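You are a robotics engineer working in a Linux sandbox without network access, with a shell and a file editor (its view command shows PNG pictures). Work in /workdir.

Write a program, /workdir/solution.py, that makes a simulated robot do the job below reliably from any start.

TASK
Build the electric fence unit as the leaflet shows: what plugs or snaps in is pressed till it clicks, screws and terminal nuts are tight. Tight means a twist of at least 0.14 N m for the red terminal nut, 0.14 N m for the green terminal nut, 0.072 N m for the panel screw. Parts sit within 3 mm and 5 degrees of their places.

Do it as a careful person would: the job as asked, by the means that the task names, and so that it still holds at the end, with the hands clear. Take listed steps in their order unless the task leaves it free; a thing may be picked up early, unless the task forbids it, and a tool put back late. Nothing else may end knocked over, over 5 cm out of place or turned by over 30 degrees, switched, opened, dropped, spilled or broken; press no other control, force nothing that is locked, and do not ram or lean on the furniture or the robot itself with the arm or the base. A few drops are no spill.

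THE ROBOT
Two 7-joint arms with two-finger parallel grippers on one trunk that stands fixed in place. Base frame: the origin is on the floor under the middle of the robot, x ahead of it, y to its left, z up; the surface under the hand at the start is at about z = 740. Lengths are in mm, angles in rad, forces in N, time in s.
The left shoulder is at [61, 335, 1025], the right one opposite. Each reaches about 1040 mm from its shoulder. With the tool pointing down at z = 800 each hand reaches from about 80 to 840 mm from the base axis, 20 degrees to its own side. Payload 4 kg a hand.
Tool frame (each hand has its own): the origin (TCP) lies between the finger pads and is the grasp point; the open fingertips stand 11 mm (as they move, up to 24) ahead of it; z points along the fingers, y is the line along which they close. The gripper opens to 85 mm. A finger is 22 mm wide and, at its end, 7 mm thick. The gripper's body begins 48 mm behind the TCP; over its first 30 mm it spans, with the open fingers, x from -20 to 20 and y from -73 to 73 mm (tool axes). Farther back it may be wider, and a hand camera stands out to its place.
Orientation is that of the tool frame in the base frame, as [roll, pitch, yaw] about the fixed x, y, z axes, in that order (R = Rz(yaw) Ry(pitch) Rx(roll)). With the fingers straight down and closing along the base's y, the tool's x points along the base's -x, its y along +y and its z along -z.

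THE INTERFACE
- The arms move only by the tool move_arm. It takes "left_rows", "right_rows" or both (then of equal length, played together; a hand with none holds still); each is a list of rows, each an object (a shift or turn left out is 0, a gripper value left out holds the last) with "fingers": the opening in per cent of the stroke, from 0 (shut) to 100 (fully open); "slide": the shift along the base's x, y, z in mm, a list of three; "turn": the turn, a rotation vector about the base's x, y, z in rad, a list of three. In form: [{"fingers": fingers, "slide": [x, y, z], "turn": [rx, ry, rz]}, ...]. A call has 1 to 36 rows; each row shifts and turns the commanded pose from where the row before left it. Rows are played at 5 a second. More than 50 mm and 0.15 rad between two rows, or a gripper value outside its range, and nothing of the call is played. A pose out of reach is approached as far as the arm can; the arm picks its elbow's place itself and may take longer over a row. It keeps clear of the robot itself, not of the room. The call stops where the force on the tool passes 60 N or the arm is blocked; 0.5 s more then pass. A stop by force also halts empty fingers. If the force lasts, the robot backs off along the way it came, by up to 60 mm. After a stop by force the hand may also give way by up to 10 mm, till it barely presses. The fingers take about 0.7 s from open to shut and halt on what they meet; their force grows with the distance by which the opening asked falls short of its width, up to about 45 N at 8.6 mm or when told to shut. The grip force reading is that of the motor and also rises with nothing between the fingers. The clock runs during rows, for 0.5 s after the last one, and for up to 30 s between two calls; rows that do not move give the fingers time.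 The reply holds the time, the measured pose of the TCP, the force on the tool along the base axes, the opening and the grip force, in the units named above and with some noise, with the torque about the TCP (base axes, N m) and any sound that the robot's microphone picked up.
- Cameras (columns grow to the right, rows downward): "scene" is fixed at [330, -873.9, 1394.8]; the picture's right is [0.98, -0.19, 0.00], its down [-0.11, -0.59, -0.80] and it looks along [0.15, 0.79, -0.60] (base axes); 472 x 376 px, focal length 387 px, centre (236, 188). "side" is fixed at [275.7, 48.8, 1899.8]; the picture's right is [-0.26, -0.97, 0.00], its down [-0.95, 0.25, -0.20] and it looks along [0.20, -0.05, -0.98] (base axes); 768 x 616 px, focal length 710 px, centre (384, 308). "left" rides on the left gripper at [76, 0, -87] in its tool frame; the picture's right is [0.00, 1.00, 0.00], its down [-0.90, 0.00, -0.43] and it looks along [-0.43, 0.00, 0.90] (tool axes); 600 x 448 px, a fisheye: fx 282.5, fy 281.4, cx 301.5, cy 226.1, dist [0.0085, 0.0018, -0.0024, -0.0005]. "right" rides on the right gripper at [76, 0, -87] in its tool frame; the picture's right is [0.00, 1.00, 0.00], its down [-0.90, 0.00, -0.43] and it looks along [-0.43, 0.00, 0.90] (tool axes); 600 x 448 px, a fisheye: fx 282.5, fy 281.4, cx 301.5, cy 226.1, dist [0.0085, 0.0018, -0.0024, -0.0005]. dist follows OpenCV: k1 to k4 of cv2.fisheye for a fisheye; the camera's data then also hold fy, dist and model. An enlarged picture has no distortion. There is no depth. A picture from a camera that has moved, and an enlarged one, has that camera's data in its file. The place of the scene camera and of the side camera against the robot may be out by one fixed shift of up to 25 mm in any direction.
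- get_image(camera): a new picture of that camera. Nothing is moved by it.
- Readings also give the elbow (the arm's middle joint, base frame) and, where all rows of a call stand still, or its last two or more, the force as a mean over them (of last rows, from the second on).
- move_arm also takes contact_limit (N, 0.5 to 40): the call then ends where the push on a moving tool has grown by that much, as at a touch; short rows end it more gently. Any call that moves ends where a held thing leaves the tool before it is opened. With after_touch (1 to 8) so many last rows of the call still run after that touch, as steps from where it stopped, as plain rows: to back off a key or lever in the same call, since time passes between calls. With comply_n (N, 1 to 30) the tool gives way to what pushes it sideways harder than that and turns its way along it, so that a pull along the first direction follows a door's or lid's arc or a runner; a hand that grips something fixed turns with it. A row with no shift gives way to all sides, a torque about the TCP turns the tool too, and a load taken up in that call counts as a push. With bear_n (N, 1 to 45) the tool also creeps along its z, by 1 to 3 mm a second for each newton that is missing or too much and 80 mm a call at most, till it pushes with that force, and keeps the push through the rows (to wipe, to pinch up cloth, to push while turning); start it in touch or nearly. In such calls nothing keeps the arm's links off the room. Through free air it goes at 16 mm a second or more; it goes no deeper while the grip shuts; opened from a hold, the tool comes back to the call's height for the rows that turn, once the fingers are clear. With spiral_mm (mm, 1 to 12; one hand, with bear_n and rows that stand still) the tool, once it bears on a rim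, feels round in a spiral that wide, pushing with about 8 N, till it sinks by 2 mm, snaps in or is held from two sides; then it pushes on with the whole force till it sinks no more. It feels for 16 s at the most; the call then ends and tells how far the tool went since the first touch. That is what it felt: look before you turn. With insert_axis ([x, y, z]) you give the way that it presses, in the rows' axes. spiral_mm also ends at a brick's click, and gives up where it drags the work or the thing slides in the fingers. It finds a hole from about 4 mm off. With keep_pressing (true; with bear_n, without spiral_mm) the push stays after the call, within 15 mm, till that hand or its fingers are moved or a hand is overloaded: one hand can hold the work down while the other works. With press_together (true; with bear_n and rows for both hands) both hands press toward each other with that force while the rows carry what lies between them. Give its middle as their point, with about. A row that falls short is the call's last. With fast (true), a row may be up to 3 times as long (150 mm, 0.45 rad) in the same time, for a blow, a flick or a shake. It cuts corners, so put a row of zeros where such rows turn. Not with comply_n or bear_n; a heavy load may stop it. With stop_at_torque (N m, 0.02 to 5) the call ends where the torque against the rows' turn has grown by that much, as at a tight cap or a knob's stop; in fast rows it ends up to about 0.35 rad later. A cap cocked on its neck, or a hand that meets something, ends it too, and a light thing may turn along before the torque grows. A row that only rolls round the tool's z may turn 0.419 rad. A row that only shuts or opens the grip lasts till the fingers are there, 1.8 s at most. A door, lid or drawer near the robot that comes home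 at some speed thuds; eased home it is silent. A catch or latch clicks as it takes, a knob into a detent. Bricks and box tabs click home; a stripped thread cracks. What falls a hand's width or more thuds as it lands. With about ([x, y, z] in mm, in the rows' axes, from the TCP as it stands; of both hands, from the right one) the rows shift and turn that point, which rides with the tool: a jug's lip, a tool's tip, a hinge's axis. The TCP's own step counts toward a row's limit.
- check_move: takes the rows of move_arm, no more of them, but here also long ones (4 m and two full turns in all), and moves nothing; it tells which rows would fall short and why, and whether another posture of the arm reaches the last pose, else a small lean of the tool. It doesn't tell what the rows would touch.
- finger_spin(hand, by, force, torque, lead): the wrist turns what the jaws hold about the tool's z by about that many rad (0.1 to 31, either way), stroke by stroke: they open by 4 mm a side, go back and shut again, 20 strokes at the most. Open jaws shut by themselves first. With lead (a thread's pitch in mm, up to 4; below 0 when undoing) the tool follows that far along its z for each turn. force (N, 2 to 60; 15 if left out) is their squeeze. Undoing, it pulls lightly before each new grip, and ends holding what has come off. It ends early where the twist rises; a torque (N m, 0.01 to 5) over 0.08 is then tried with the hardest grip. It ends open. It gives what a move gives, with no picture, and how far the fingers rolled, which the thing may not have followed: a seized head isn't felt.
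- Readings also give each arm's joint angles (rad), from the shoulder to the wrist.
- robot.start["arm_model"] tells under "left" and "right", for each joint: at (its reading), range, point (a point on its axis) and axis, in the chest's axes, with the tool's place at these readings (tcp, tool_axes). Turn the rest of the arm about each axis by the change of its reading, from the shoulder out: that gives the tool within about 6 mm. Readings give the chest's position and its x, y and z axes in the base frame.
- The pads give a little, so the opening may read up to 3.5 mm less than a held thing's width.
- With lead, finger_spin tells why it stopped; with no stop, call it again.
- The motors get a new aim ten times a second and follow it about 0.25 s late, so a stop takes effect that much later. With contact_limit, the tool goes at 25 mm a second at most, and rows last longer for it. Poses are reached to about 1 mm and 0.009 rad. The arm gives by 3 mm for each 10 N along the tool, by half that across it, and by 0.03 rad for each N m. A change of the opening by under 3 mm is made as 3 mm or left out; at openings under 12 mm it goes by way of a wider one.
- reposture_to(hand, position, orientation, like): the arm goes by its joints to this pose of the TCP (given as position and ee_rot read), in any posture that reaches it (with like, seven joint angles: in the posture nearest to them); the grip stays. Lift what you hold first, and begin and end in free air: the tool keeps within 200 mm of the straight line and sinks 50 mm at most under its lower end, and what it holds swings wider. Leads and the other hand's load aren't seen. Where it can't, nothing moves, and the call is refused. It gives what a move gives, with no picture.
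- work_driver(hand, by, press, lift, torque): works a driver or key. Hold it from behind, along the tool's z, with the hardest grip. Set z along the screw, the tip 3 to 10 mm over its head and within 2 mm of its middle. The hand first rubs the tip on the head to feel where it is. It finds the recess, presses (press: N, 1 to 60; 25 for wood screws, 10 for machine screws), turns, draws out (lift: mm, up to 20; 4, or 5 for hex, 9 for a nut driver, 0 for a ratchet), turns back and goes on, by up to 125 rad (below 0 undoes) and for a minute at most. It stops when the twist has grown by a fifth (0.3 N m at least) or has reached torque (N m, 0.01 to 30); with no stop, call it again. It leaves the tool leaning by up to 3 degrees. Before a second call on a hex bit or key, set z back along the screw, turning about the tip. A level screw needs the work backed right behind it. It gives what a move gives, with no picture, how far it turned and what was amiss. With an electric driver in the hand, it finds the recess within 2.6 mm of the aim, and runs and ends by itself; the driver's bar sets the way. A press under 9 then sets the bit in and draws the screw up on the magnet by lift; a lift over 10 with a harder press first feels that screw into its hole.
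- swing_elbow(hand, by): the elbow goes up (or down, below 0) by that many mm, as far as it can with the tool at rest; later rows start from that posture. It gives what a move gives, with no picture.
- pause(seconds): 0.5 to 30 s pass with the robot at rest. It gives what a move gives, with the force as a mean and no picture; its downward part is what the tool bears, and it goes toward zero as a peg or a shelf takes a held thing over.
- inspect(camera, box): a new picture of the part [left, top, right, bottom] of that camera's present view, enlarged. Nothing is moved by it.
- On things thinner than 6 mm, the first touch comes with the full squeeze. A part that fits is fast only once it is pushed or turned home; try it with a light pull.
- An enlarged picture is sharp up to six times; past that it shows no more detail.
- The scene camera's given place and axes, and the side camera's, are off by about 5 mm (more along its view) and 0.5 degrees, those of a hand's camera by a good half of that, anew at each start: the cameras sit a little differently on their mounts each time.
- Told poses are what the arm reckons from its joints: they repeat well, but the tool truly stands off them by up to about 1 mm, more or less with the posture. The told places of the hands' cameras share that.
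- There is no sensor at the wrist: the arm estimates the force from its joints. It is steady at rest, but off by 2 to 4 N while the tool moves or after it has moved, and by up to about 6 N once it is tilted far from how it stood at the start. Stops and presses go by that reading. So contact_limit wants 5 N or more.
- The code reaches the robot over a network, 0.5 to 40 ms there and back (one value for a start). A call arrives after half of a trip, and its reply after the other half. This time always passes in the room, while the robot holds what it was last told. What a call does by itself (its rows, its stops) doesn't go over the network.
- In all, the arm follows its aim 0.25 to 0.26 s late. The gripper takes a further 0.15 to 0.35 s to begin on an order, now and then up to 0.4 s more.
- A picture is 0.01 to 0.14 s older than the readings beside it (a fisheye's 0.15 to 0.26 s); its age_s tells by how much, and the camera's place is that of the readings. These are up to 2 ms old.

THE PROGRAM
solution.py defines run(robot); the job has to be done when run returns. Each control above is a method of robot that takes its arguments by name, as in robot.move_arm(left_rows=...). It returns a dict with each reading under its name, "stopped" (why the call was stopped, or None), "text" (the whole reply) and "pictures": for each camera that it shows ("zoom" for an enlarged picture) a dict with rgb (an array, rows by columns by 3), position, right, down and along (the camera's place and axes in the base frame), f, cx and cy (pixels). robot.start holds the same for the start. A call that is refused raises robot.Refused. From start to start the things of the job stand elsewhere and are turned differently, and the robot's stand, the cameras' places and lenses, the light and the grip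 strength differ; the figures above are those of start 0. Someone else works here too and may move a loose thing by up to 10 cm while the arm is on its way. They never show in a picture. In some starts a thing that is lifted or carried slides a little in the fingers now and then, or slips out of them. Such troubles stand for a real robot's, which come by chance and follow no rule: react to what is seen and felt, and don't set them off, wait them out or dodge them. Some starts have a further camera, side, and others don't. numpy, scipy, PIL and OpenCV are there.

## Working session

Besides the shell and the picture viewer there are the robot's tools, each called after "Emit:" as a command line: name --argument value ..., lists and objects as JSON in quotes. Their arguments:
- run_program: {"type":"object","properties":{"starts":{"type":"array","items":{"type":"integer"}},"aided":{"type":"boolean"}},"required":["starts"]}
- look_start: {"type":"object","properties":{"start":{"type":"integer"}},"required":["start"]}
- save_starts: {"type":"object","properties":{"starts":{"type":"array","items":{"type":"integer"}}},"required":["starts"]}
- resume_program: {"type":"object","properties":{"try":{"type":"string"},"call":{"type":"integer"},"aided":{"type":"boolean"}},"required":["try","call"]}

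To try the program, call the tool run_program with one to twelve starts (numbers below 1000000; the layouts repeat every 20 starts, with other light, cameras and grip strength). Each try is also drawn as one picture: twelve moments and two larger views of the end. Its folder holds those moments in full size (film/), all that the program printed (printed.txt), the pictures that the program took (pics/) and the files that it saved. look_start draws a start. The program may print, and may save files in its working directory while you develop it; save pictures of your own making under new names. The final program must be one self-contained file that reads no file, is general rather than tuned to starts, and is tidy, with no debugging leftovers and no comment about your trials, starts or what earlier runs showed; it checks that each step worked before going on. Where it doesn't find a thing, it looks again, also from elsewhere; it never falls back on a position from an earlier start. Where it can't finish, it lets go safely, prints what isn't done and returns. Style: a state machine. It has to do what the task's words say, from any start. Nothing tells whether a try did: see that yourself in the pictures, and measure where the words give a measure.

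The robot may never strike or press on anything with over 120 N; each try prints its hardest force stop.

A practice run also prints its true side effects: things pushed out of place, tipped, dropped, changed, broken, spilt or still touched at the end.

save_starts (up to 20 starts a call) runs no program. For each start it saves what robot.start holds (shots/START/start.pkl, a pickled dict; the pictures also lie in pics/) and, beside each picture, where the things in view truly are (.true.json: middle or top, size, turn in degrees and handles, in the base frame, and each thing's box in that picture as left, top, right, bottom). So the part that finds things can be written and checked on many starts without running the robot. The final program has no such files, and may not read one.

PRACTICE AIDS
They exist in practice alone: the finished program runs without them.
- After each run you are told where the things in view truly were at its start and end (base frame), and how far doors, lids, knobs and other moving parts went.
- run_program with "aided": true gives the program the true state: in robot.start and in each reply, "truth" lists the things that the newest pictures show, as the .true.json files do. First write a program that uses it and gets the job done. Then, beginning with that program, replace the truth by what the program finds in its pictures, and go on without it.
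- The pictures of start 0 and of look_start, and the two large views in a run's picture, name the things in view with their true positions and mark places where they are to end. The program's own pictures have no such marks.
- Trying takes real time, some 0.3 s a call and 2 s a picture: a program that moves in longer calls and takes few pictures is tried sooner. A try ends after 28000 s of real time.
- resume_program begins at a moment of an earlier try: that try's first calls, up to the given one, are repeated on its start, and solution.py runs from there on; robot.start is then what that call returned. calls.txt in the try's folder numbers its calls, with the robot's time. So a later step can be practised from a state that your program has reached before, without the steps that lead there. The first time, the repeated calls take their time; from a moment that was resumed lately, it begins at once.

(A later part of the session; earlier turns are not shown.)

```bash
cd /workdir && wc -l src/* && cat src/s00_head* src/s10_geometry* src/s20_models*
```

```text
    11 src/s00_head.py
   175 src/s10_geometry.py
   137 src/s20_models.py
   114 src/s25_kit.py
   270 src/s30_view.py
   260 src/s40_arm.py
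   215 src/s50_find.py
   190 src/s60_bench.py
   221 src/s70_plan.py
   569 src/s80_job.py
  2162 total
import copy
import functools
import itertools
import math

import cv2
import numpy as np
from scipy import ndimage
from scipy.optimize import least_squares
from scipy.spatial import ConvexHull
from scipy.spatial.transform import Rotation
# ----------------------------------------------------------------------------
# Geometry
# ----------------------------------------------------------------------------

UP = np.array([0.0, 0.0, 1.0])
DEG = math.pi / 180
LEVEL = np.eye(3)


def pose(position=(0, 0, 0), turn=(0, 0, 0)):
    """4x4 pose from a position and a rotation vector."""
    T = np.eye(4)
    T[:3, :3] = cv2.Rodrigues(np.array(turn, float))[0]
    T[:3, 3] = position
    return T


def flat_pose(x, y, z, yaw=0.0):
    return pose((x, y, z), (0, 0, yaw))


def inverse(T):
    out = np.eye(4)
    out[:3, :3] = T[:3, :3].T
    out[:3, 3] = -T[:3, :3].T @ T[:3, 3]
    return out


def carry(T, points):
    return np.asarray(points, float) @ T[:3, :3].T + T[:3, 3]


def shifted(T, by):
    out = T.copy()
    out[:3, 3] += by
    return out


def turned_about(T, point, turn):
    return pose(point, turn) @ shifted(T, -np.asarray(point, float))


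def turn_between(A, B):
    """Rotation vector, in the outer frame, that takes pose A's axes to pose B's."""
    return Rotation.from_matrix(B[:3, :3] @ A[:3, :3].T).as_rotvec()


def slid_to(T, other, point):
    """T, slid over the level and turned about the upright till a point of its frame lies under that of another pose."""
    here, there = carry(T, point), carry(other, point)
    return shifted(turned_about(T, here, turn_between(T, other) * UP), (there - here) * (1, 1, 0))


def yaw_of(T):
    return math.atan2(T[1, 0] - T[0, 1], T[0, 0] + T[1, 1])


def lean_of(T):
    return math.acos(np.clip(T[2, 2], -1, 1))


def wrap(angle):
    return (angle + math.pi) % (2 * math.pi) - math.pi


def unit(v):
    v = np.asarray(v, float)
    return v / (np.linalg.norm(v, axis=-1, keepdims=True) + 1e-12)


def rectangle(sx, sy, z, at=(0, 0)):
    return np.array([(at[0] + a * sx / 2, at[1] + b * sy / 2, z)
                     for a, b in ((1, 1), (-1, 1), (-1, -1), (1, -1))], float)


def circle(diameter, z, at=(0, 0), sides=20):
    a = np.arange(sides) * 2 * math.pi / sides
    r = diameter / 2 / (1 - (math.pi / sides) ** 2 / 3)
    return np.stack([at[0] + r * np.cos(a), at[1] + r * np.sin(a), np.full(sides, float(z))], 1)


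class Solid:
    """A convex piece. `edges` is "all", "outline" (a smooth body) or "none" (it only hides)."""

    def __init__(self, points, colour, edges="all"):
        hull = ConvexHull(np.asarray(points, float))
        self.colour, self.volume = colour, hull.volume
        self.corners = hull.points[hull.vertices]
        _, first, face = np.unique(np.round(hull.equations, 4) + 0.0, axis=0,
                                   return_index=True, return_inverse=True)
        face = face.ravel()
        self.planes = hull.equations[first]
        self.edges = []
        for i, simplex in enumerate(hull.simplices if edges != "none" else []):
            for k, j in enumerate(hull.neighbors[i]):
                if j > i and face[i] != face[j]:
                    a, b = hull.points[np.delete(simplex, k)]
                    na, nb = self.planes[face[i], :3], self.planes[face[j], :3]
                    sharp = edges == "all" and na @ nb < math.cos(35 * DEG)
                    self.edges.append(np.concatenate([a, b, na, nb, [sharp]]))


def box(sx, sy, z0, z1, colour, at=(0, 0), edges="all"):
    return Solid(np.vstack([rectangle(sx, sy, z0, at), rectangle(sx, sy, z1, at)]), colour, edges)


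def rounded_box(sx, sy, z0, z1, radius, colour, at=(0, 0), edges="all"):
    core = np.vstack([rectangle(sx - 2 * radius, sy - 2 * radius, z, at) for z in (z0 + radius, z1 - radius)])
    ball = unit([v for v in itertools.product((-1, 0, 1), repeat=3) if any(v)]) * radius
    return Solid((core[:, None] + ball).reshape(-1, 3), colour, edges)


def turned(profile, colour, at=(0, 0), edges="all", sides=20):
    """A solid of revolution from (diameter, z) pairs."""
    return Solid(np.vstack([circle(d, z, at, sides) for d, z in profile]), colour, edges)


class Model:
    """Convex solids, and closed level lines on them: marks, and the brinks where a top drops off to their right."""

    def __init__(self, solids, marks=(), brinks=()):
        self.solids = list(solids)
        self.planes = np.vstack([s.planes for s in self.solids])
        self.first_plane = np.cumsum([0] + [len(s.planes) for s in self.solids[:-1]])
        self.corners = np.vstack([s.corners for s in self.solids])
        self.low, self.high = self.corners.min(0), self.corners.max(0)
        self.middle = (self.low + self.high) / 2
        edges = [e for s in self.solids for e in s.edges]
        for line, drops in [(line, False) for line in marks] + [(line, True) for line in brinks]:
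            edges += [np.concatenate([a, b, UP, unit(np.cross(b - a, UP)) if drops else UP, [1]])
                      for a, b in zip(line, np.roll(line, -1, 0))]
        self.edges = np.array(edges).reshape(-1, 13)

    def cast(self, eye, ways, margin=0.0):
        """Rays eye + t * way: t of the first hit (inf for none) and the solid that is hit."""
        if len(ways) > 4000:
            return [np.concatenate(part) for part in zip(*(self.cast(eye, half, margin) for half in np.array_split(ways, 2)))]
        slope = ways @ self.planes[:, :3].T
        slope[np.abs(slope) < 1e-9] = 1e-9
        t = -(self.planes[:, :3] @ eye + self.planes[:, 3] - margin) / slope
        enter = np.maximum.reduceat(np.where(slope < 0, t, -np.inf), self.first_plane, 1)
        leave = np.minimum.reduceat(np.where(slope > 0, t, np.inf), self.first_plane, 1)
        enter[(enter > leave) | (leave < 0)] = np.inf
        return enter.min(1), enter.argmin(1)

    def hides(self, eye, points, margin=-0.05):
        return self.cast(eye, points - eye, margin)[0] < 1

    def gap(self, points):
        """A lower bound of each point's distance from the model; below 0 inside."""
        height = points @ self.planes[:, :3].T + self.planes[:, 3]
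        return np.maximum.reduceat(height, self.first_plane, 1).min(1)

    def edge_points(self, spacing):
        """The corners, and points along all the edges."""
        lines = [np.linspace(a, b, math.ceil(np.linalg.norm(b - a) / spacing) + 1)
                 for a, b in zip(self.edges[:, :3], self.edges[:, 3:6])]
        return np.unique(np.round(np.vstack([self.corners, *lines]), 1), axis=0)

    def seen_edges(self, eye, spacing):
        """Points on the edges that show from `eye`, the edges' directions, and how sure each is to show:
        less so a crease between two faces in view, which may be lit alike."""
        a, b = self.edges[:, :3], self.edges[:, 3:6]
        to_eye = unit(eye - (a + b) / 2)
        fa, fb = (self.edges[:, 6:9] * to_eye).sum(1), (self.edges[:, 9:12] * to_eye).sum(1)
        shown = np.where(self.edges[:, 12] > 0, np.maximum(fa, fb) > 0.02, (fa > 0) != (fb > 0))
        crease = (np.minimum(fa, fb) > 0) & (fa != fb)
        a, b, trust = a[shown], b[shown], np.where(crease[shown], 0.45, 1)
        length = np.linalg.norm(b - a, axis=1)
        count = np.diff(np.floor(np.concatenate([[0], np.cumsum(length)]) / spacing + 0.5)).astype(int)
        which = np.repeat(np.arange(len(a)), count)
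        part = (np.arange(len(which)) - np.repeat(np.cumsum(count) - count, count) + 0.5) / count[which]
        points = a[which] + part[:, None] * (b - a)[which]
        free = ~self.hides(eye, points)
        return points[free], unit((b - a)[which])[free], trust[which][free]
# ----------------------------------------------------------------------------
# The kit. A part's frame has its origin in the middle of its foot and the axes
# that it has when fitted: x to the back of the unit, y to its left, z up.
# ----------------------------------------------------------------------------

TABLE = 740.0
RIM = 83.0
FLOOR = 10.0
BOARD_SEAT = 28.0
SOCKET_TOP = 10.6
PANEL_TOP = 18.0
RACK_SLOT = 9.0
POSTS = ((0, 108), (0, -108))
ROCKER_HOLES = tuple((-52, y) for y in (92, 62, 32, 2))
STUDS = {"red": (50, -30), "green": (50, -85)}


def housing_model(with_inside=False):
    solids = [box(3, 240, 0, RIM, "white", (x, 0), "none") for x in (83.5, -83.5)]
    solids += [box(170, 3, 0, RIM, "white", (0, y), "none") for y in (118.5, -118.5)]
    solids += [turned([(14, 0), (14, RIM)], "white", at, "none", 12) for at in POSTS]
    solids += [box(170, 240, 0, FLOOR, "white", edges="none"), box(198, 268, 0, 8, "wood", edges="none")]
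    for a, b in itertools.product((1, -1), repeat=2):
        solids += [box(13, 46, 8, 22, "wood", (a * 92, b * 111), "none"), box(46, 13, 8, 22, "wood", (a * 76, b * 127), "none")]
    marks = [circle(d, RIM, at) for at in POSTS for d in (5, 14)]
    if with_inside:
        marks += [rectangle(sx, sy, 22, (40, y)) for sx, sy, y in ((52, 58, -72), (38, 62, -5), (46, 78, 68))]
        marks += [circle(d, 22.6, (-40, -68)) for d in (43.3, 49.5)]
    return Model(solids, marks, [rectangle(170, 240, RIM), rectangle(164, 234, RIM)[::-1]])


def block_model(sx, sy, height, radius, colour, terminal, label, extra=()):
    terminals = [box(8, 6, height - 1, height + 1.6, "gold", (0, y)) for y in (terminal, -terminal)]
    labels = [box(0.2, 0.8 * sy, label, label + 11, "any", (x, 0)) for x in (sx / 2, -sx / 2)]
    return Model([rounded_box(sx, sy, 0, height, radius, colour, edges="outline"), *terminals, *labels, *extra])


def siren_model():
    return Model([turned([(39.6, 0), (41.8, 1.2), (41.8, 32.9), (35.6, 36)], "black"),
                  turned([(27.7, 35), (27.7, 36.3)], "yellow"), turned([(8, 35), (8, 36.4)], "black")])


def board_model():
    solids = [box(56, 110, 0, 2, "green"), box(28, 16, 2, 31.5, "metal", (0, 2.9)),
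              box(12, 22, 2, SOCKET_TOP, "orange", (0, 33.9)), box(22, 11, 2, SOCKET_TOP, "red", (0, -22)),
              box(22, 11, 2, SOCKET_TOP, "yellow", (0, -43))]
    solids += [turned([(7.5, 2), (7.5, 13)], "any", at, "none", 8) for at in ((21, 33), (-22, 42), (-17, 17), (19, -31))]
    return Model(solids, [circle(2.8, 2, (x, y), 10) for x in (24, -24) for y in (51, -51)])


def plug(sx, sy, height, colour):
    """A plug's foot, with its chamfer."""
    return Solid(np.vstack([rectangle(sx - 2.4, sy - 2.4, 0), rectangle(sx, sy, 1.2), rectangle(sx, sy, height)]), colour)


def fuse_model(colour):
    return Model([rounded_box(19, 5, 7, 21, 0.8, colour), plug(14.2, 3.4, 7, "any")])


def relay_model():
    return Model([rounded_box(22, 22, 7, 29, 0.9, "orange"), plug(4.2, 14.2, 7, "any")])


def panel_model():
    z = PANEL_TOP
    solids = [box(178, 248, 0, z, "white"), rounded_box(16, 102, 42, 52, 1.5, "black", edges="outline")]
    solids += [box(15, 10, z, 43, "black", (0, y), "none") for y in (46, -46)]
    solids += [box(5, 236, z - 1, z + 0.1, "red", (-83, 0), "none")]
    solids += [turned([(29.7, z), (29.7, z + 2)], colour, at) for colour, at in STUDS.items()]
    solids += [turned([(6, z), (6, 38)], "any", at, "none", 8) for at in (*STUDS.values(), (-52, -46))]
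    marks = [rectangle(19.8, 13.8, z, at) for at in ROCKER_HOLES] + [circle(5.6, z, at, 12) for at in POSTS]
    return Model(solids, marks + [rectangle(22.4, 44.4, z, (52, 62)), circle(12.4, z, (-52, -94))])


def screw_model():
    return Model([turned([(3.6, 0), (4.8, 0.7), (4.8, 12)], "metal", sides=12),
                  turned([(9, 12), (9, 14.4), (7.2, 16)], "metal", sides=12)])


def rocker_model(colour):
    halves = [Solid([(x, y, z) for y in (7.2, -7.2) for x, z in ((0, 17), (0, 21.2), (end, 17), (end, 23.7))], colour)
              for end in (10.5, -10.5)]
    return Model([plug(19.2, 13.2, 13, "black"), rounded_box(24, 18, 13, 17.7, 0.7, "black"), *halves])


def knob_model():
    return Model([turned([(22.5, 0), (21.8, 16.2)], "grey"), turned([(13.8, 16), (13.8, 16.8)], "grey")])


def lamp_model():
    return Model([turned([(9.6, 0), (12, 1.2), (12, 11)], "black"),
                  turned([(15, 11), (18, 12.2), (18, 13.8), (15, 15)], "any"),
                  turned([(11, 15), (15, 17.5), (15, 22), (9, 25)], "amber")])


def display_model():
    return Model([plug(22, 44, 12, "black"), rounded_box(28, 50, 12, 20.3, 0.8, "black"), box(19.2, 42, 19, 20.8, "red")])


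def nut_model(colour):
    return Model([turned([(19.8, 0), (19.8, 4.5)], colour),
                  turned([(19.8, 4.5), (25.8, 7), (25.8, 19), (21.8, 21)], colour)])


def tip_length(opening):
    """How far the fingertips stand ahead of the TCP."""
    return math.sqrt(57.15 ** 2 - (opening / 2 - 5.1) ** 2) - 32.2


@functools.lru_cache(None)
def gripper_model(opening, with_body=True):
    """The hand in its tool frame."""
    tip, inner = tip_length(opening), opening / 2
    solids = []
    for side in (1, -1):
        def piece(half_width, outline):
            return Solid([(x, side * y, z) for x in (half_width, -half_width) for y, z in outline], "black")
        solids += [piece(11, [(inner, tip), (inner + 7.5, tip), (inner + 12.7, tip - 5), (inner + 13.3, tip - 41), (inner, tip - 41)]),
                   piece(13.5, [(inner + 3, tip - 38), (inner + 14, tip - 38.5), (inner + 29, tip - 46), (inner + 33.5, tip - 53), (inner + 3, tip - 56)]),
                   piece(19.5, [(inner + 2, tip - 48), (inner + 14, tip - 48), (20, -90), (6, -80)]),
                   piece(13.5, [(inner + 33.5, tip - 53), (inner + 18, tip - 48), (30, -95), (63 + 0.12 * opening, -64 - 0.28 * opening), (66, -100)])]
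    if with_body:
        solids += [box(40, 76, -92, -48, "black"), turned([(80, -150), (80, -92)], "black", sides=8), box(19, 32, -118, -80.5, "black", (-45, 0)),
                   box(66, 50, -120, -80, "black", (68, 0)), box(130, 110, -330, -130, "white", (17, 0))]
    return Model(solids)


@functools.lru_cache(None)
def gripper_points(opening):
    """Points on the hand's edges, and which of them lie behind the fingers' ends."""
    points = gripper_model(opening).edge_points(4.0)
    return points, points[:, 2] < tip_length(opening) - 25


EMPTY_HOUSING = housing_model(with_inside=True)
RELAY_BODY, RELAY_BLADE = (Model([solid]) for solid in relay_model().solids)
RACK = Model([box(42, 216, 0, 16, "wood")])
```

```bash
cd /workdir && cat src/s25_kit* src/s30_view*
```

```text
class Grip:
    """A way to hold a part: the heading of the closing line, the width between the pads, the point
    that they must cover, and how far past that point the fingertips may reach, the best first."""

    def __init__(self, heading, width, height, depths, y=0.0):
        self.heading, self.width, self.depths = heading, width, depths
        self.point = (0.0, y, height)


def tipped(model, heading, tilt):
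    """The pose of a model that touches the table, tipped towards a heading."""
    T = pose(turn=tilt * np.array([-math.sin(heading), math.cos(heading), 0]))
    return shifted(T, (TABLE - carry(T, model.corners)[:, 2].min()) * UP)


def fallen_poses(model, headings):
    """The poses in which a model may lie on the table, tipped over towards these headings; the most upright first."""
    centre = np.average([solid.corners.mean(0) for solid in model.solids], 0, [solid.volume for solid in model.solids])
    poses = {}
    for heading in headings:
        plane = np.array([(math.cos(heading), math.sin(heading), 0), UP])
        hull = ConvexHull(model.corners @ plane.T)
        for (a, b), (outward, upward, _) in zip(hull.points[hull.simplices], hull.equations):
            tilt, length = abs(math.atan2(outward, -upward)), np.linalg.norm(b - a)
            if tilt > 0.9 and length > 3.5 and -1.5 < (plane @ centre - a) @ (b - a) / length < length + 1.5:
                poses[round(tilt / 0.26), heading * (tilt < 3)] = tipped(model, heading, tilt)
    return sorted(poses.values(), key=lean_of)


class Kind:
    """A kind of part. `symmetry` is how often it is the same in a full turn; 0 for a round one. `waist` is the
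    height at which to hold it once it has fallen over, and `stand` how high over the table it stands before that."""

    def __init__(self, name, model, symmetry, grips=(), waist=None, stand=0.0):
        self.name, self.model, self.symmetry, self.grips, self.waist = name, model, symmetry, grips, waist
        self.colours = sorted({solid.colour for solid in model.solids} - {"any"})
        self.size = model.high - model.low
        self.turns = [flat_pose(0, 0, 0, yaw) for yaw in np.linspace(0, 2 * math.pi, symmetry or 24, endpoint=False)]
        self.headings = () if waist is None else (X, Y) if symmetry else (X,)
        self.rests = [flat_pose(0, 0, TABLE + stand), *fallen_poses(model, self.headings)]

    def yaws(self, T, step):
        """The turns about the upright, `step` apart, that make a difference to a part that rests like T."""
        symmetry = self.symmetry if abs(T[2, 2]) > 0.99 else 1
        return np.arange(0, 2 * math.pi / symmetry - 0.01, step) if symmetry else (0.0,)


X, Y = 0.0, math.pi / 2
HOUSING = Kind("housing", housing_model(), 1)
TRANSFORMER = Kind("transformer", block_model(44, 50, 52.7, 3, "red", 16.5, 29.8, [box(44.1, 17.6, 0, 53.9, "black")]), 2,
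                   [Grip(X, 44, 45, (8, 5, 2)), Grip(Y, 50, 45, (8, 5, 2))], 27)
CAPACITOR = Kind("capacitor", block_model(30, 54, 48, 3.6, "blue", 17.8, 27), 2,
                 [Grip(X, 30, 41, (7, 4, 1.5)), Grip(Y, 54, 41, (7, 4, 1.5))], 24)
BATTERY = Kind("battery", block_model(38, 70, 54, 6, "green", 23, 31.2), 2,
               [Grip(X, 38, 44, (7, 4, 1.5)), Grip(Y, 70, 44, (7, 4, 1.5))], 27)
BOARD = Kind("board", board_model(), 1, [Grip(X, 28, 24, (7, 4), 2.9)])
SIREN = Kind("siren", siren_model(), 0, [Grip(X, 41.8, 30, (5, 3, 1.5))], 18)
RELAY = Kind("relay", relay_model(), 2, [Grip(X, 22, 22, (7, 3)), Grip(Y, 22, 22, (7, 3))], 18)
RED_FUSE = Kind("red fuse", fuse_model("red"), 2, [Grip(X, 19, 16, (5, 2.5))], 18, RACK_SLOT)
YELLOW_FUSE = Kind("yellow fuse", fuse_model("yellow"), 2, [Grip(X, 19, 16, (5, 2.5))], 18, RACK_SLOT)
PANEL = Kind("panel", panel_model(), 1, [Grip(X, 16, 47, (12,))])
SCREW = Kind("screw", screw_model(), 0, [Grip(X, 9, 13.2, (2.7,))], 13.2)
ROCKER_GRIPS = [Grip(X, 24, 16.5, (2.5, 1.5, 0.5)), Grip(Y, 18, 16.5, (2.5, 1.5, 0.5))]
RED_ROCKER = Kind("red rocker", rocker_model("red"), 2, ROCKER_GRIPS, 15.4)
BLACK_ROCKER = Kind("black rocker", rocker_model("black"), 2, ROCKER_GRIPS, 15.4)
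KNOB = Kind("knob", knob_model(), 0, [Grip(X, 22.2, 11, (6, 3))], 9)
LAMP = Kind("lamp", lamp_model(), 0, [Grip(X, 15, 20, (4, 2))], 13)
DISPLAY = Kind("display", display_model(), 2, [Grip(X, 28, 17, (4, 2.5, 1)), Grip(Y, 50, 17, (4, 2.5, 1))], 15)
RED_NUT = Kind("red nut", nut_model("red"), 0, [Grip(X, 25.8, 14, (6, 3))], 12)
GREEN_NUT = Kind("green nut", nut_model("green"), 0, [Grip(X, 25.8, 14, (6, 3))], 12)


class Thread:
    """A thread's pitch, its length from the first touch to tight, and the twist to tighten it to."""

    def __init__(self, pitch, length, torque):
        self.pitch, self.length, self.torque = pitch, length, torque
        self.angle = 2 * math.pi * length / pitch

    def left_after(self, angle):
        return self.length * max(1 - angle / self.angle, 0)


class Step:
    """A part and its seat on its parent, where it rests, snaps in or is screwed on. The heights count from the seat:
    where it may first touch (`entry`), where it is lined up (`hover`), where it may be let go. `steepest` is how
    many degrees the tool may lean there. In a `narrow` seat the knuckles may brush the wall as they open."""

    def __init__(self, kind, parent, seat, entry, hover, let_go=(0,), steepest=32, narrow=False, snaps=False, thread=None):
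        self.kind, self.parent, self.seat, self.narrow = kind, parent, seat, narrow
        self.entry, self.hover, self.steepest, self.snaps, self.thread = entry, hover, steepest, snaps, thread
        self.let_go = (thread.length, thread.length + 3) if thread else let_go


SOCKET = SOCKET_TOP - 7
STEPS = (
    Step(TRANSFORMER, HOUSING, flat_pose(40, -72, FLOOR), 13, 85, (0, 5)),
    Step(CAPACITOR, HOUSING, flat_pose(40, -5, FLOOR), 13, 85, (0, 5)),
    Step(BATTERY, HOUSING, flat_pose(40, 68, FLOOR), 13, 85, (0, 5)),
    Step(BOARD, HOUSING, flat_pose(-40, 35, BOARD_SEAT), 6, 67),
    Step(SIREN, HOUSING, flat_pose(-40, -68, FLOOR), 13, 85, (0, 6)),
    Step(RELAY, BOARD, flat_pose(0, 33.9, SOCKET), 7, 35, steepest=15, snaps=True),
    Step(RED_FUSE, BOARD, flat_pose(0, -22, SOCKET), 7, 35, narrow=True, snaps=True),
    Step(YELLOW_FUSE, BOARD, flat_pose(0, -43, SOCKET), 7, 35, narrow=True, snaps=True),
    Step(PANEL, HOUSING, flat_pose(0, 0, RIM + 3 - PANEL_TOP), 15, 33),
    *(Step(SCREW, PANEL, flat_pose(*at, PANEL_TOP - 12), 12, 30, steepest=48, thread=Thread(0.8, 5.2, 0.105)) for at in POSTS),
    *(Step(BLACK_ROCKER if k else RED_ROCKER, PANEL, flat_pose(*at, PANEL_TOP - 13), 13, 30, steepest=15, snaps=True)
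      for k, at in enumerate(ROCKER_HOLES)),
    Step(KNOB, PANEL, flat_pose(-52, -46, PANEL_TOP + 2.5), 18, 33, steepest=15, snaps=True),
    Step(LAMP, PANEL, flat_pose(-52, -94, PANEL_TOP - 11), 11, 28, steepest=15, snaps=True),
    Step(DISPLAY, PANEL, flat_pose(52, 62, PANEL_TOP - 12), 12, 30, steepest=15, snaps=True),
    *(Step(kind, PANEL, flat_pose(*STUDS[colour], PANEL_TOP + 5.3), 15, 31, thread=Thread(1.0, 5.7, 0.3))
      for kind, colour in ((RED_NUT, "red"), (GREEN_NUT, "green"))),
)
# ----------------------------------------------------------------------------
# Pictures, and fitting models to their edges
# ----------------------------------------------------------------------------

EDGE_NOISE = 1.5
TABLE_RGB = np.array([119, 150, 135], np.float32) / 255
# Ranges of hue, saturation and value, once the picture is balanced on the table's green.
COLOURS = {
    "table": [(128, 175, 0.125, 0.29, 0.2, 9)],
    "wood": [(15, 43, 0.17, 0.58, 0.15, 9)],
    "red": [(-25, 16, 0.28, 1, 0.15, 9)],
    "orange": [(16, 38, 0.55, 1, 0.35, 9), (16, 56, 0.3, 1, 0.62, 9)],
    "amber": [(33, 56, 0.55, 1, 0.4, 9), (36, 70, 0.28, 1, 0.62, 9)],
    "gold": [(30, 66, 0.3, 1, 0.3, 9)],
    "yellow": [(42, 72, 0.48, 1, 0.3, 9), (44, 76, 0.28, 1, 0.62, 9)],
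    "green": [(75, 148, 0.28, 1, 0.2, 9), (75, 134, 0.17, 1, 0.2, 9)],
    "blue": [(200, 235, 0.4, 1, 0.2, 9)],
    "black": [(-60, 300, 0, 0.16, 0, 0.54), (-60, 300, 0, 0.5, 0, 0.22)],
    "grey": [(-60, 300, 0, 0.125, 0.42, 9)],
    "white": [(-60, 300, 0, 0.125, 0.3, 9)],
    "metal": [(-60, 300, 0, 0.135, 0, 9)],
}
GLARE = ((246, 150, 0), (255, 255, 200))
COLOUR_BITS = {name: 1 << k for k, name in enumerate(COLOURS)}
COLOUR_BITS["ground"] = COLOUR_BITS["table"] | COLOUR_BITS["wood"]


def table_colour(rgb):
    """The table's colour in a picture, whatever the camera's cast; None where too little of it shows."""
    pixels = (rgb[::4, ::4].reshape(-1, 3).astype(np.float32) + 0.5) / 255
    red, green, blue = np.log(pixels).T
    table = (np.abs(green - (red + blue) / 2 - 0.185) < 0.1) & (np.abs(red - blue + 0.08) < 0.4) & (pixels[:, 1] > 0.15)
    return np.median(pixels[table], 0) if table.mean() > 0.15 else None


class Lens:
    """A camera's projection. Pixel places are array indices."""

    def __init__(self, picture):
        self.f = np.array([picture["f"], picture.get("fy", picture["f"])], float)
        self.centre = np.array([picture["cx"], picture["cy"]], float) - 0.5
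        self.dist = picture.get("dist")
        self.size = np.array(picture["rgb"].shape[1::-1])

    def bend(self, angle):
        k, a2 = self.dist, angle * angle
        return angle * (1 + a2 * (k[0] + a2 * (k[1] + a2 * (k[2] + a2 * k[3]))))

    def project(self, p):
        if self.dist is None:
            return self.centre + self.f * p[..., :2] / np.maximum(p[..., 2:], 1e-3)
        r = np.linalg.norm(p[..., :2], axis=-1, keepdims=True) + 1e-9
        return self.centre + self.f * p[..., :2] / r * self.bend(np.arctan2(r, p[..., 2:]))

    def ray(self, uv):
        m = (np.asarray(uv, float) - self.centre) / self.f
        if self.dist is None:
            return unit(np.concatenate([m, np.ones_like(m[..., :1])], -1))
        r = np.linalg.norm(m, axis=-1, keepdims=True) + 1e-9
        angle = r
        for _ in range(3):
            angle = angle + r - self.bend(angle)
        return np.concatenate([m / r * np.sin(angle), np.cos(angle)], -1)

    def shows(self, uv, border=3):
        inside = ((uv >= border) & (uv <= self.size - 1 - border)).all(-1)
        if self.dist is not None:
            inside &= np.linalg.norm((uv - self.centre) / self.f, axis=-1) < 1.03
        return inside


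class Image:
    """A picture's pixels, and which of the colours each one has, as bits."""

    def __init__(self, rgb, table_rgb):
        self.rgb, self.table_rgb = np.asarray(rgb, np.uint8), table_rgb
        balanced = cv2.GaussianBlur(self.rgb.astype(np.float32), (0, 0), 0.7) * (TABLE_RGB / table_rgb / 255)
        hue, saturation, value = cv2.split(cv2.cvtColor(balanced, cv2.COLOR_RGB2HSV))
        hsv = cv2.merge([(hue + 60) % 360 - 60, saturation, value])
        self.colours = np.zeros(hue.shape, np.uint16)
        for name, ranges in COLOURS.items():
            self.colours[np.any([cv2.inRange(hsv, r[::2], r[1::2]) for r in ranges], 0)] |= COLOUR_BITS[name]
        self.colours[cv2.inRange(self.rgb, *GLARE) > 0] |= sum(COLOUR_BITS[name] for name in ("orange", "amber", "yellow"))

    @functools.lru_cache(7)
    def slopes(self, blur):
        """The gradients of the three channels, along the columns and the rows."""
        soft = cv2.GaussianBlur(16 * np.sqrt(self.rgb.astype(np.float32) + 12), (0, 0), blur)
        return [cv2.Sobel(soft, cv2.CV_32F, dx, 1 - dx, ksize=1) / 2 for dx in (1, 0)]


class View:
    """A picture, the poses of its camera and of the tool, and the (model, pose) pairs that stand in its way."""

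    def __init__(self, picture, camera, blockers=(), table_rgb=TABLE_RGB, tool=None):
        self.lens = Lens(picture)
        self.image = Image(picture["rgb"], table_rgb)
        self.camera, self.tool = camera, tool
        self.blockers = list(blockers)

    @property
    def eye(self):
        return self.camera[:3, 3]

    def project(self, points):
        return self.lens.project((points - self.eye) @ self.camera[:3, :3])

    def ray(self, uv):
        return self.lens.ray(uv) @ self.camera[:3, :3].T

    def on_level(self, uv, z):
        way = self.ray(uv)
        return self.eye + way * (z - self.eye[2]) / np.minimum(way[..., 2:], -1e-3)

    def mm_per_pixel(self, point):
        depth = (point - self.eye) @ self.camera[:3, 2] if self.lens.dist is None else np.linalg.norm(point - self.eye)
        return max(depth, 1.0) / self.lens.f[0]

    def open_to(self, points, margin=1.0):
        """Which points are in the picture with no blocker before them."""
        free = self.lens.shows(self.project(points))
        for model, T in self.blockers:
            back = inverse(T)
            free[free] = ~model.hides(carry(back, self.eye), carry(back, points[free]), margin)
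        return free

    def behind(self, blockers):
        """This view with more things in its way."""
        other = copy.copy(self)
        other.blockers = self.blockers + list(blockers)
        return other

    def mask(self, *colours):
        """Which pixels have one of these colours."""
        return self.image.colours & sum(COLOUR_BITS[colour] for colour in colours) > 0

    def index(self, uv):
        column, row = np.moveaxis(np.clip(np.round(uv), 0, self.lens.size - 1).astype(int), -1, 0)
        return row, column

    def has_colour(self, colour, uv):
        return self.image.colours[self.index(uv)] & COLOUR_BITS[colour] > 0

    def contrast(self, uv, normals, blur):
        """How strongly the colour changes across lines with these normals, as the height of a step."""
        gx, gy = (sample(g, uv) for g in self.image.slopes(blur))
        across = gx * normals[..., :1] + gy * normals[..., 1:]
        along = gy * normals[..., :1] - gx * normals[..., 1:]
        return 2.5 * blur * np.maximum(np.linalg.norm(across, axis=-1) - np.linalg.norm(along, axis=-1), 0)


def sample(image, uv):
    """Bilinear samples of an image at an array of pixel places of any shape."""
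    flat = np.asarray(uv, np.float32).reshape(-1, 2)
    grid = np.zeros((len(flat) // 512 + 1, 512, 2), np.float32)
    grid.reshape(-1, 2)[:len(flat)] = flat
    got = cv2.remap(image, grid, None, cv2.INTER_LINEAR, borderMode=cv2.BORDER_REPLICATE)
    return got.reshape(-1, *image.shape[2:])[:len(flat)].reshape(*uv.shape[:-1], *image.shape[2:])


class Outline:
    """The edge points of a model that a view should show, and where it does show them."""

    def __init__(self, view, model, T, pixels=5.0, margin=1.0):
        self.view = view
        self.scale = view.mm_per_pixel(carry(T, model.middle))
        points, ways, trust = model.seen_edges(carry(inverse(T), view.eye), pixels * self.scale)
        free = view.open_to(carry(T, points), margin)
        self.points, ways, self.trust = points[free], ways[free], trust[free]
        self.uv = view.project(carry(T, self.points))
        tangent = unit(view.project(carry(T, self.points + 0.1 * ways)) - self.uv)
        self.normals = np.stack([-tangent[:, 1], tangent[:, 0]], 1)
        self.expected = len(self.points)

    def snap(self, reach):
        """Moves each point to the best edge within `reach` pixels; drops those that have none."""
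        steps = np.arange(-reach - 1, reach + 1.01, 0.5)
        places = self.uv[:, None] + steps[:, None] * self.normals[:, None]
        c = self.view.contrast(places, self.normals[:, None], 1.0)
        left, mid, right = c[:, :-2], c[:, 1:-1], c[:, 2:]
        worth = np.where((mid >= left) & (mid > right) & (mid > 5), np.sqrt(np.minimum(mid, 60)), 0)
        worth = worth * np.exp(-0.5 * (steps[1:-1] / (0.7 * reach)) ** 2)
        rows, best = np.arange(len(c)), worth.argmax(1)
        left, mid, right = left[rows, best], mid[rows, best], right[rows, best]
        offset = steps[best + 1] + 0.25 * (left - right) / np.minimum(left - 2 * mid + right, -1e-6)
        keep = worth[rows, best] > 0
        self.uv = (self.uv + offset[:, None] * self.normals)[keep]
        self.points, self.normals = self.points[keep], self.normals[keep]
        self.weights = np.minimum(mid[keep] / 25, 1)
        return self

    def misses(self, T, camera=None):
        """Distances in pixels from the model's edges at pose T to the edges found."""
        camera = self.view.camera if camera is None else camera
        uv = self.view.lens.project(carry(inverse(camera) @ T, self.points))
        return ((uv - self.uv) * self.normals).sum(1)


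def robust_fit(misses, weights, x, spread, scale, rounds=4):
    """Least squares that ignores outliers; x has a prior of mean 0 and the given spread."""
    spread = np.maximum(np.asarray(spread, float), 1e-6)
    for _ in range(rounds):
        r = misses(x)
        J = np.stack([(misses(x + 1e-4 * e) - r) / 1e-4 for e in np.eye(len(x))], 1)
        w = weights / (1 + (r / scale) ** 2) ** 2 / EDGE_NOISE ** 2
        information = J.T @ (w[:, None] * J) + np.diag(spread ** -2)
        x = x - np.linalg.solve(information, J.T @ (w * r) + x / spread ** 2)
    return x


def moved(T, centre, axes, shift, turn):
    """T, turned about a centre and shifted, both in the given axes (columns)."""
    return shifted(turned_about(T, centre, axes @ turn), axes @ shift)


def search_pose(views, model, T, span, axes=LEVEL, beam=10):
    """The pose that lays most of the model's edges on the views' edges. `span` is how far from T it
    may lie along the three axes, and how far it may be turned about the third."""
    outlines = [o for o in (Outline(v, model, T) for v in views) if o.expected]
    if not outlines:
        return T
    centre = carry(T, model.middle)
    radius = np.linalg.norm(model.high - model.low) / 2
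    span = np.array(span, float) * (1, 1, 1, radius)
    pixel = min(o.scale for o in outlines)
    step = max(span.max() / 4, pixel)
    moves = np.array(list(itertools.product(*(np.arange(-n, n + 1) for n in np.round(span / step))))) * step
    nearby = np.array(list(itertools.product(*((-1, 0, 1) if s else (0,) for s in span))))
    while True:
        cos, sin = np.cos(moves[:, 3:] / radius), np.sin(moves[:, 3:] / radius)
        scores = []
        for o in outlines:
            blur = 2.0 ** max(round(math.log2(0.6 * step / o.scale)), 0)
            some = slice(None, None, int(max(blur / 2, o.expected / 250, 1)))
            x, y, z = ((carry(T, o.points[some]) - centre) @ axes).T
            points = moves[:, None, :3] + np.stack([cos * x - sin * y, sin * x + cos * y, z + 0 * cos], -1)
            contrast = o.view.contrast(o.view.project(centre + points @ axes.T), o.normals[some], blur)
            scores.append(np.average(contrast / (contrast + 15), 1, o.trust[some]))
        best = moves[np.argsort(-np.average(scores, 0, [o.expected for o in outlines]))[:beam]]
        if step <= 1.2 * pixel:
            return moved(T, centre, axes, best[0, :3], UP * best[0, 3] / radius)
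        step /= 2
        moves = np.unique((best[:, None] + step * nearby).reshape(-1, 4).round(6), axis=0)


def fit_pose(views, model, T, spread, reach_mm=1.5, axes=LEVEL):
    """Moves a model to the edges in the views. `spread` is how far it may shift along the axes and turn
    about them. Gives the pose, and the share of the model's visible edges that is found there."""
    x, centre = np.zeros(6), carry(T, model.middle)

    def at(x):
        return moved(T, centre, axes, x[:3], x[3:])

    scales = np.array([v.mm_per_pixel(centre) for v in views])
    reach_mm = max(reach_mm, 3 * scales.min())
    while True:
        reaches = np.maximum(reach_mm / scales, 2)
        outlines = [Outline(v, model, at(x)).snap(round(reach)) for v, reach in zip(views, reaches)]
        weights, counts = np.concatenate([o.weights for o in outlines]), [len(o.weights) for o in outlines]
        if len(weights) < 8:
            return T, 0.0

        def misses(x):
            return np.concatenate([o.misses(at(x)) for o in outlines])

        x = robust_fit(misses, weights, x, spread, np.repeat(reaches / 2, counts), 3)
        if reaches.max() <= 2:
            near = np.abs(misses(x)) < np.repeat(np.maximum(1.2, 0.3 / scales), counts)
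            return at(x), near.sum() / sum(o.expected for o in outlines)
        reach_mm *= 0.6
```

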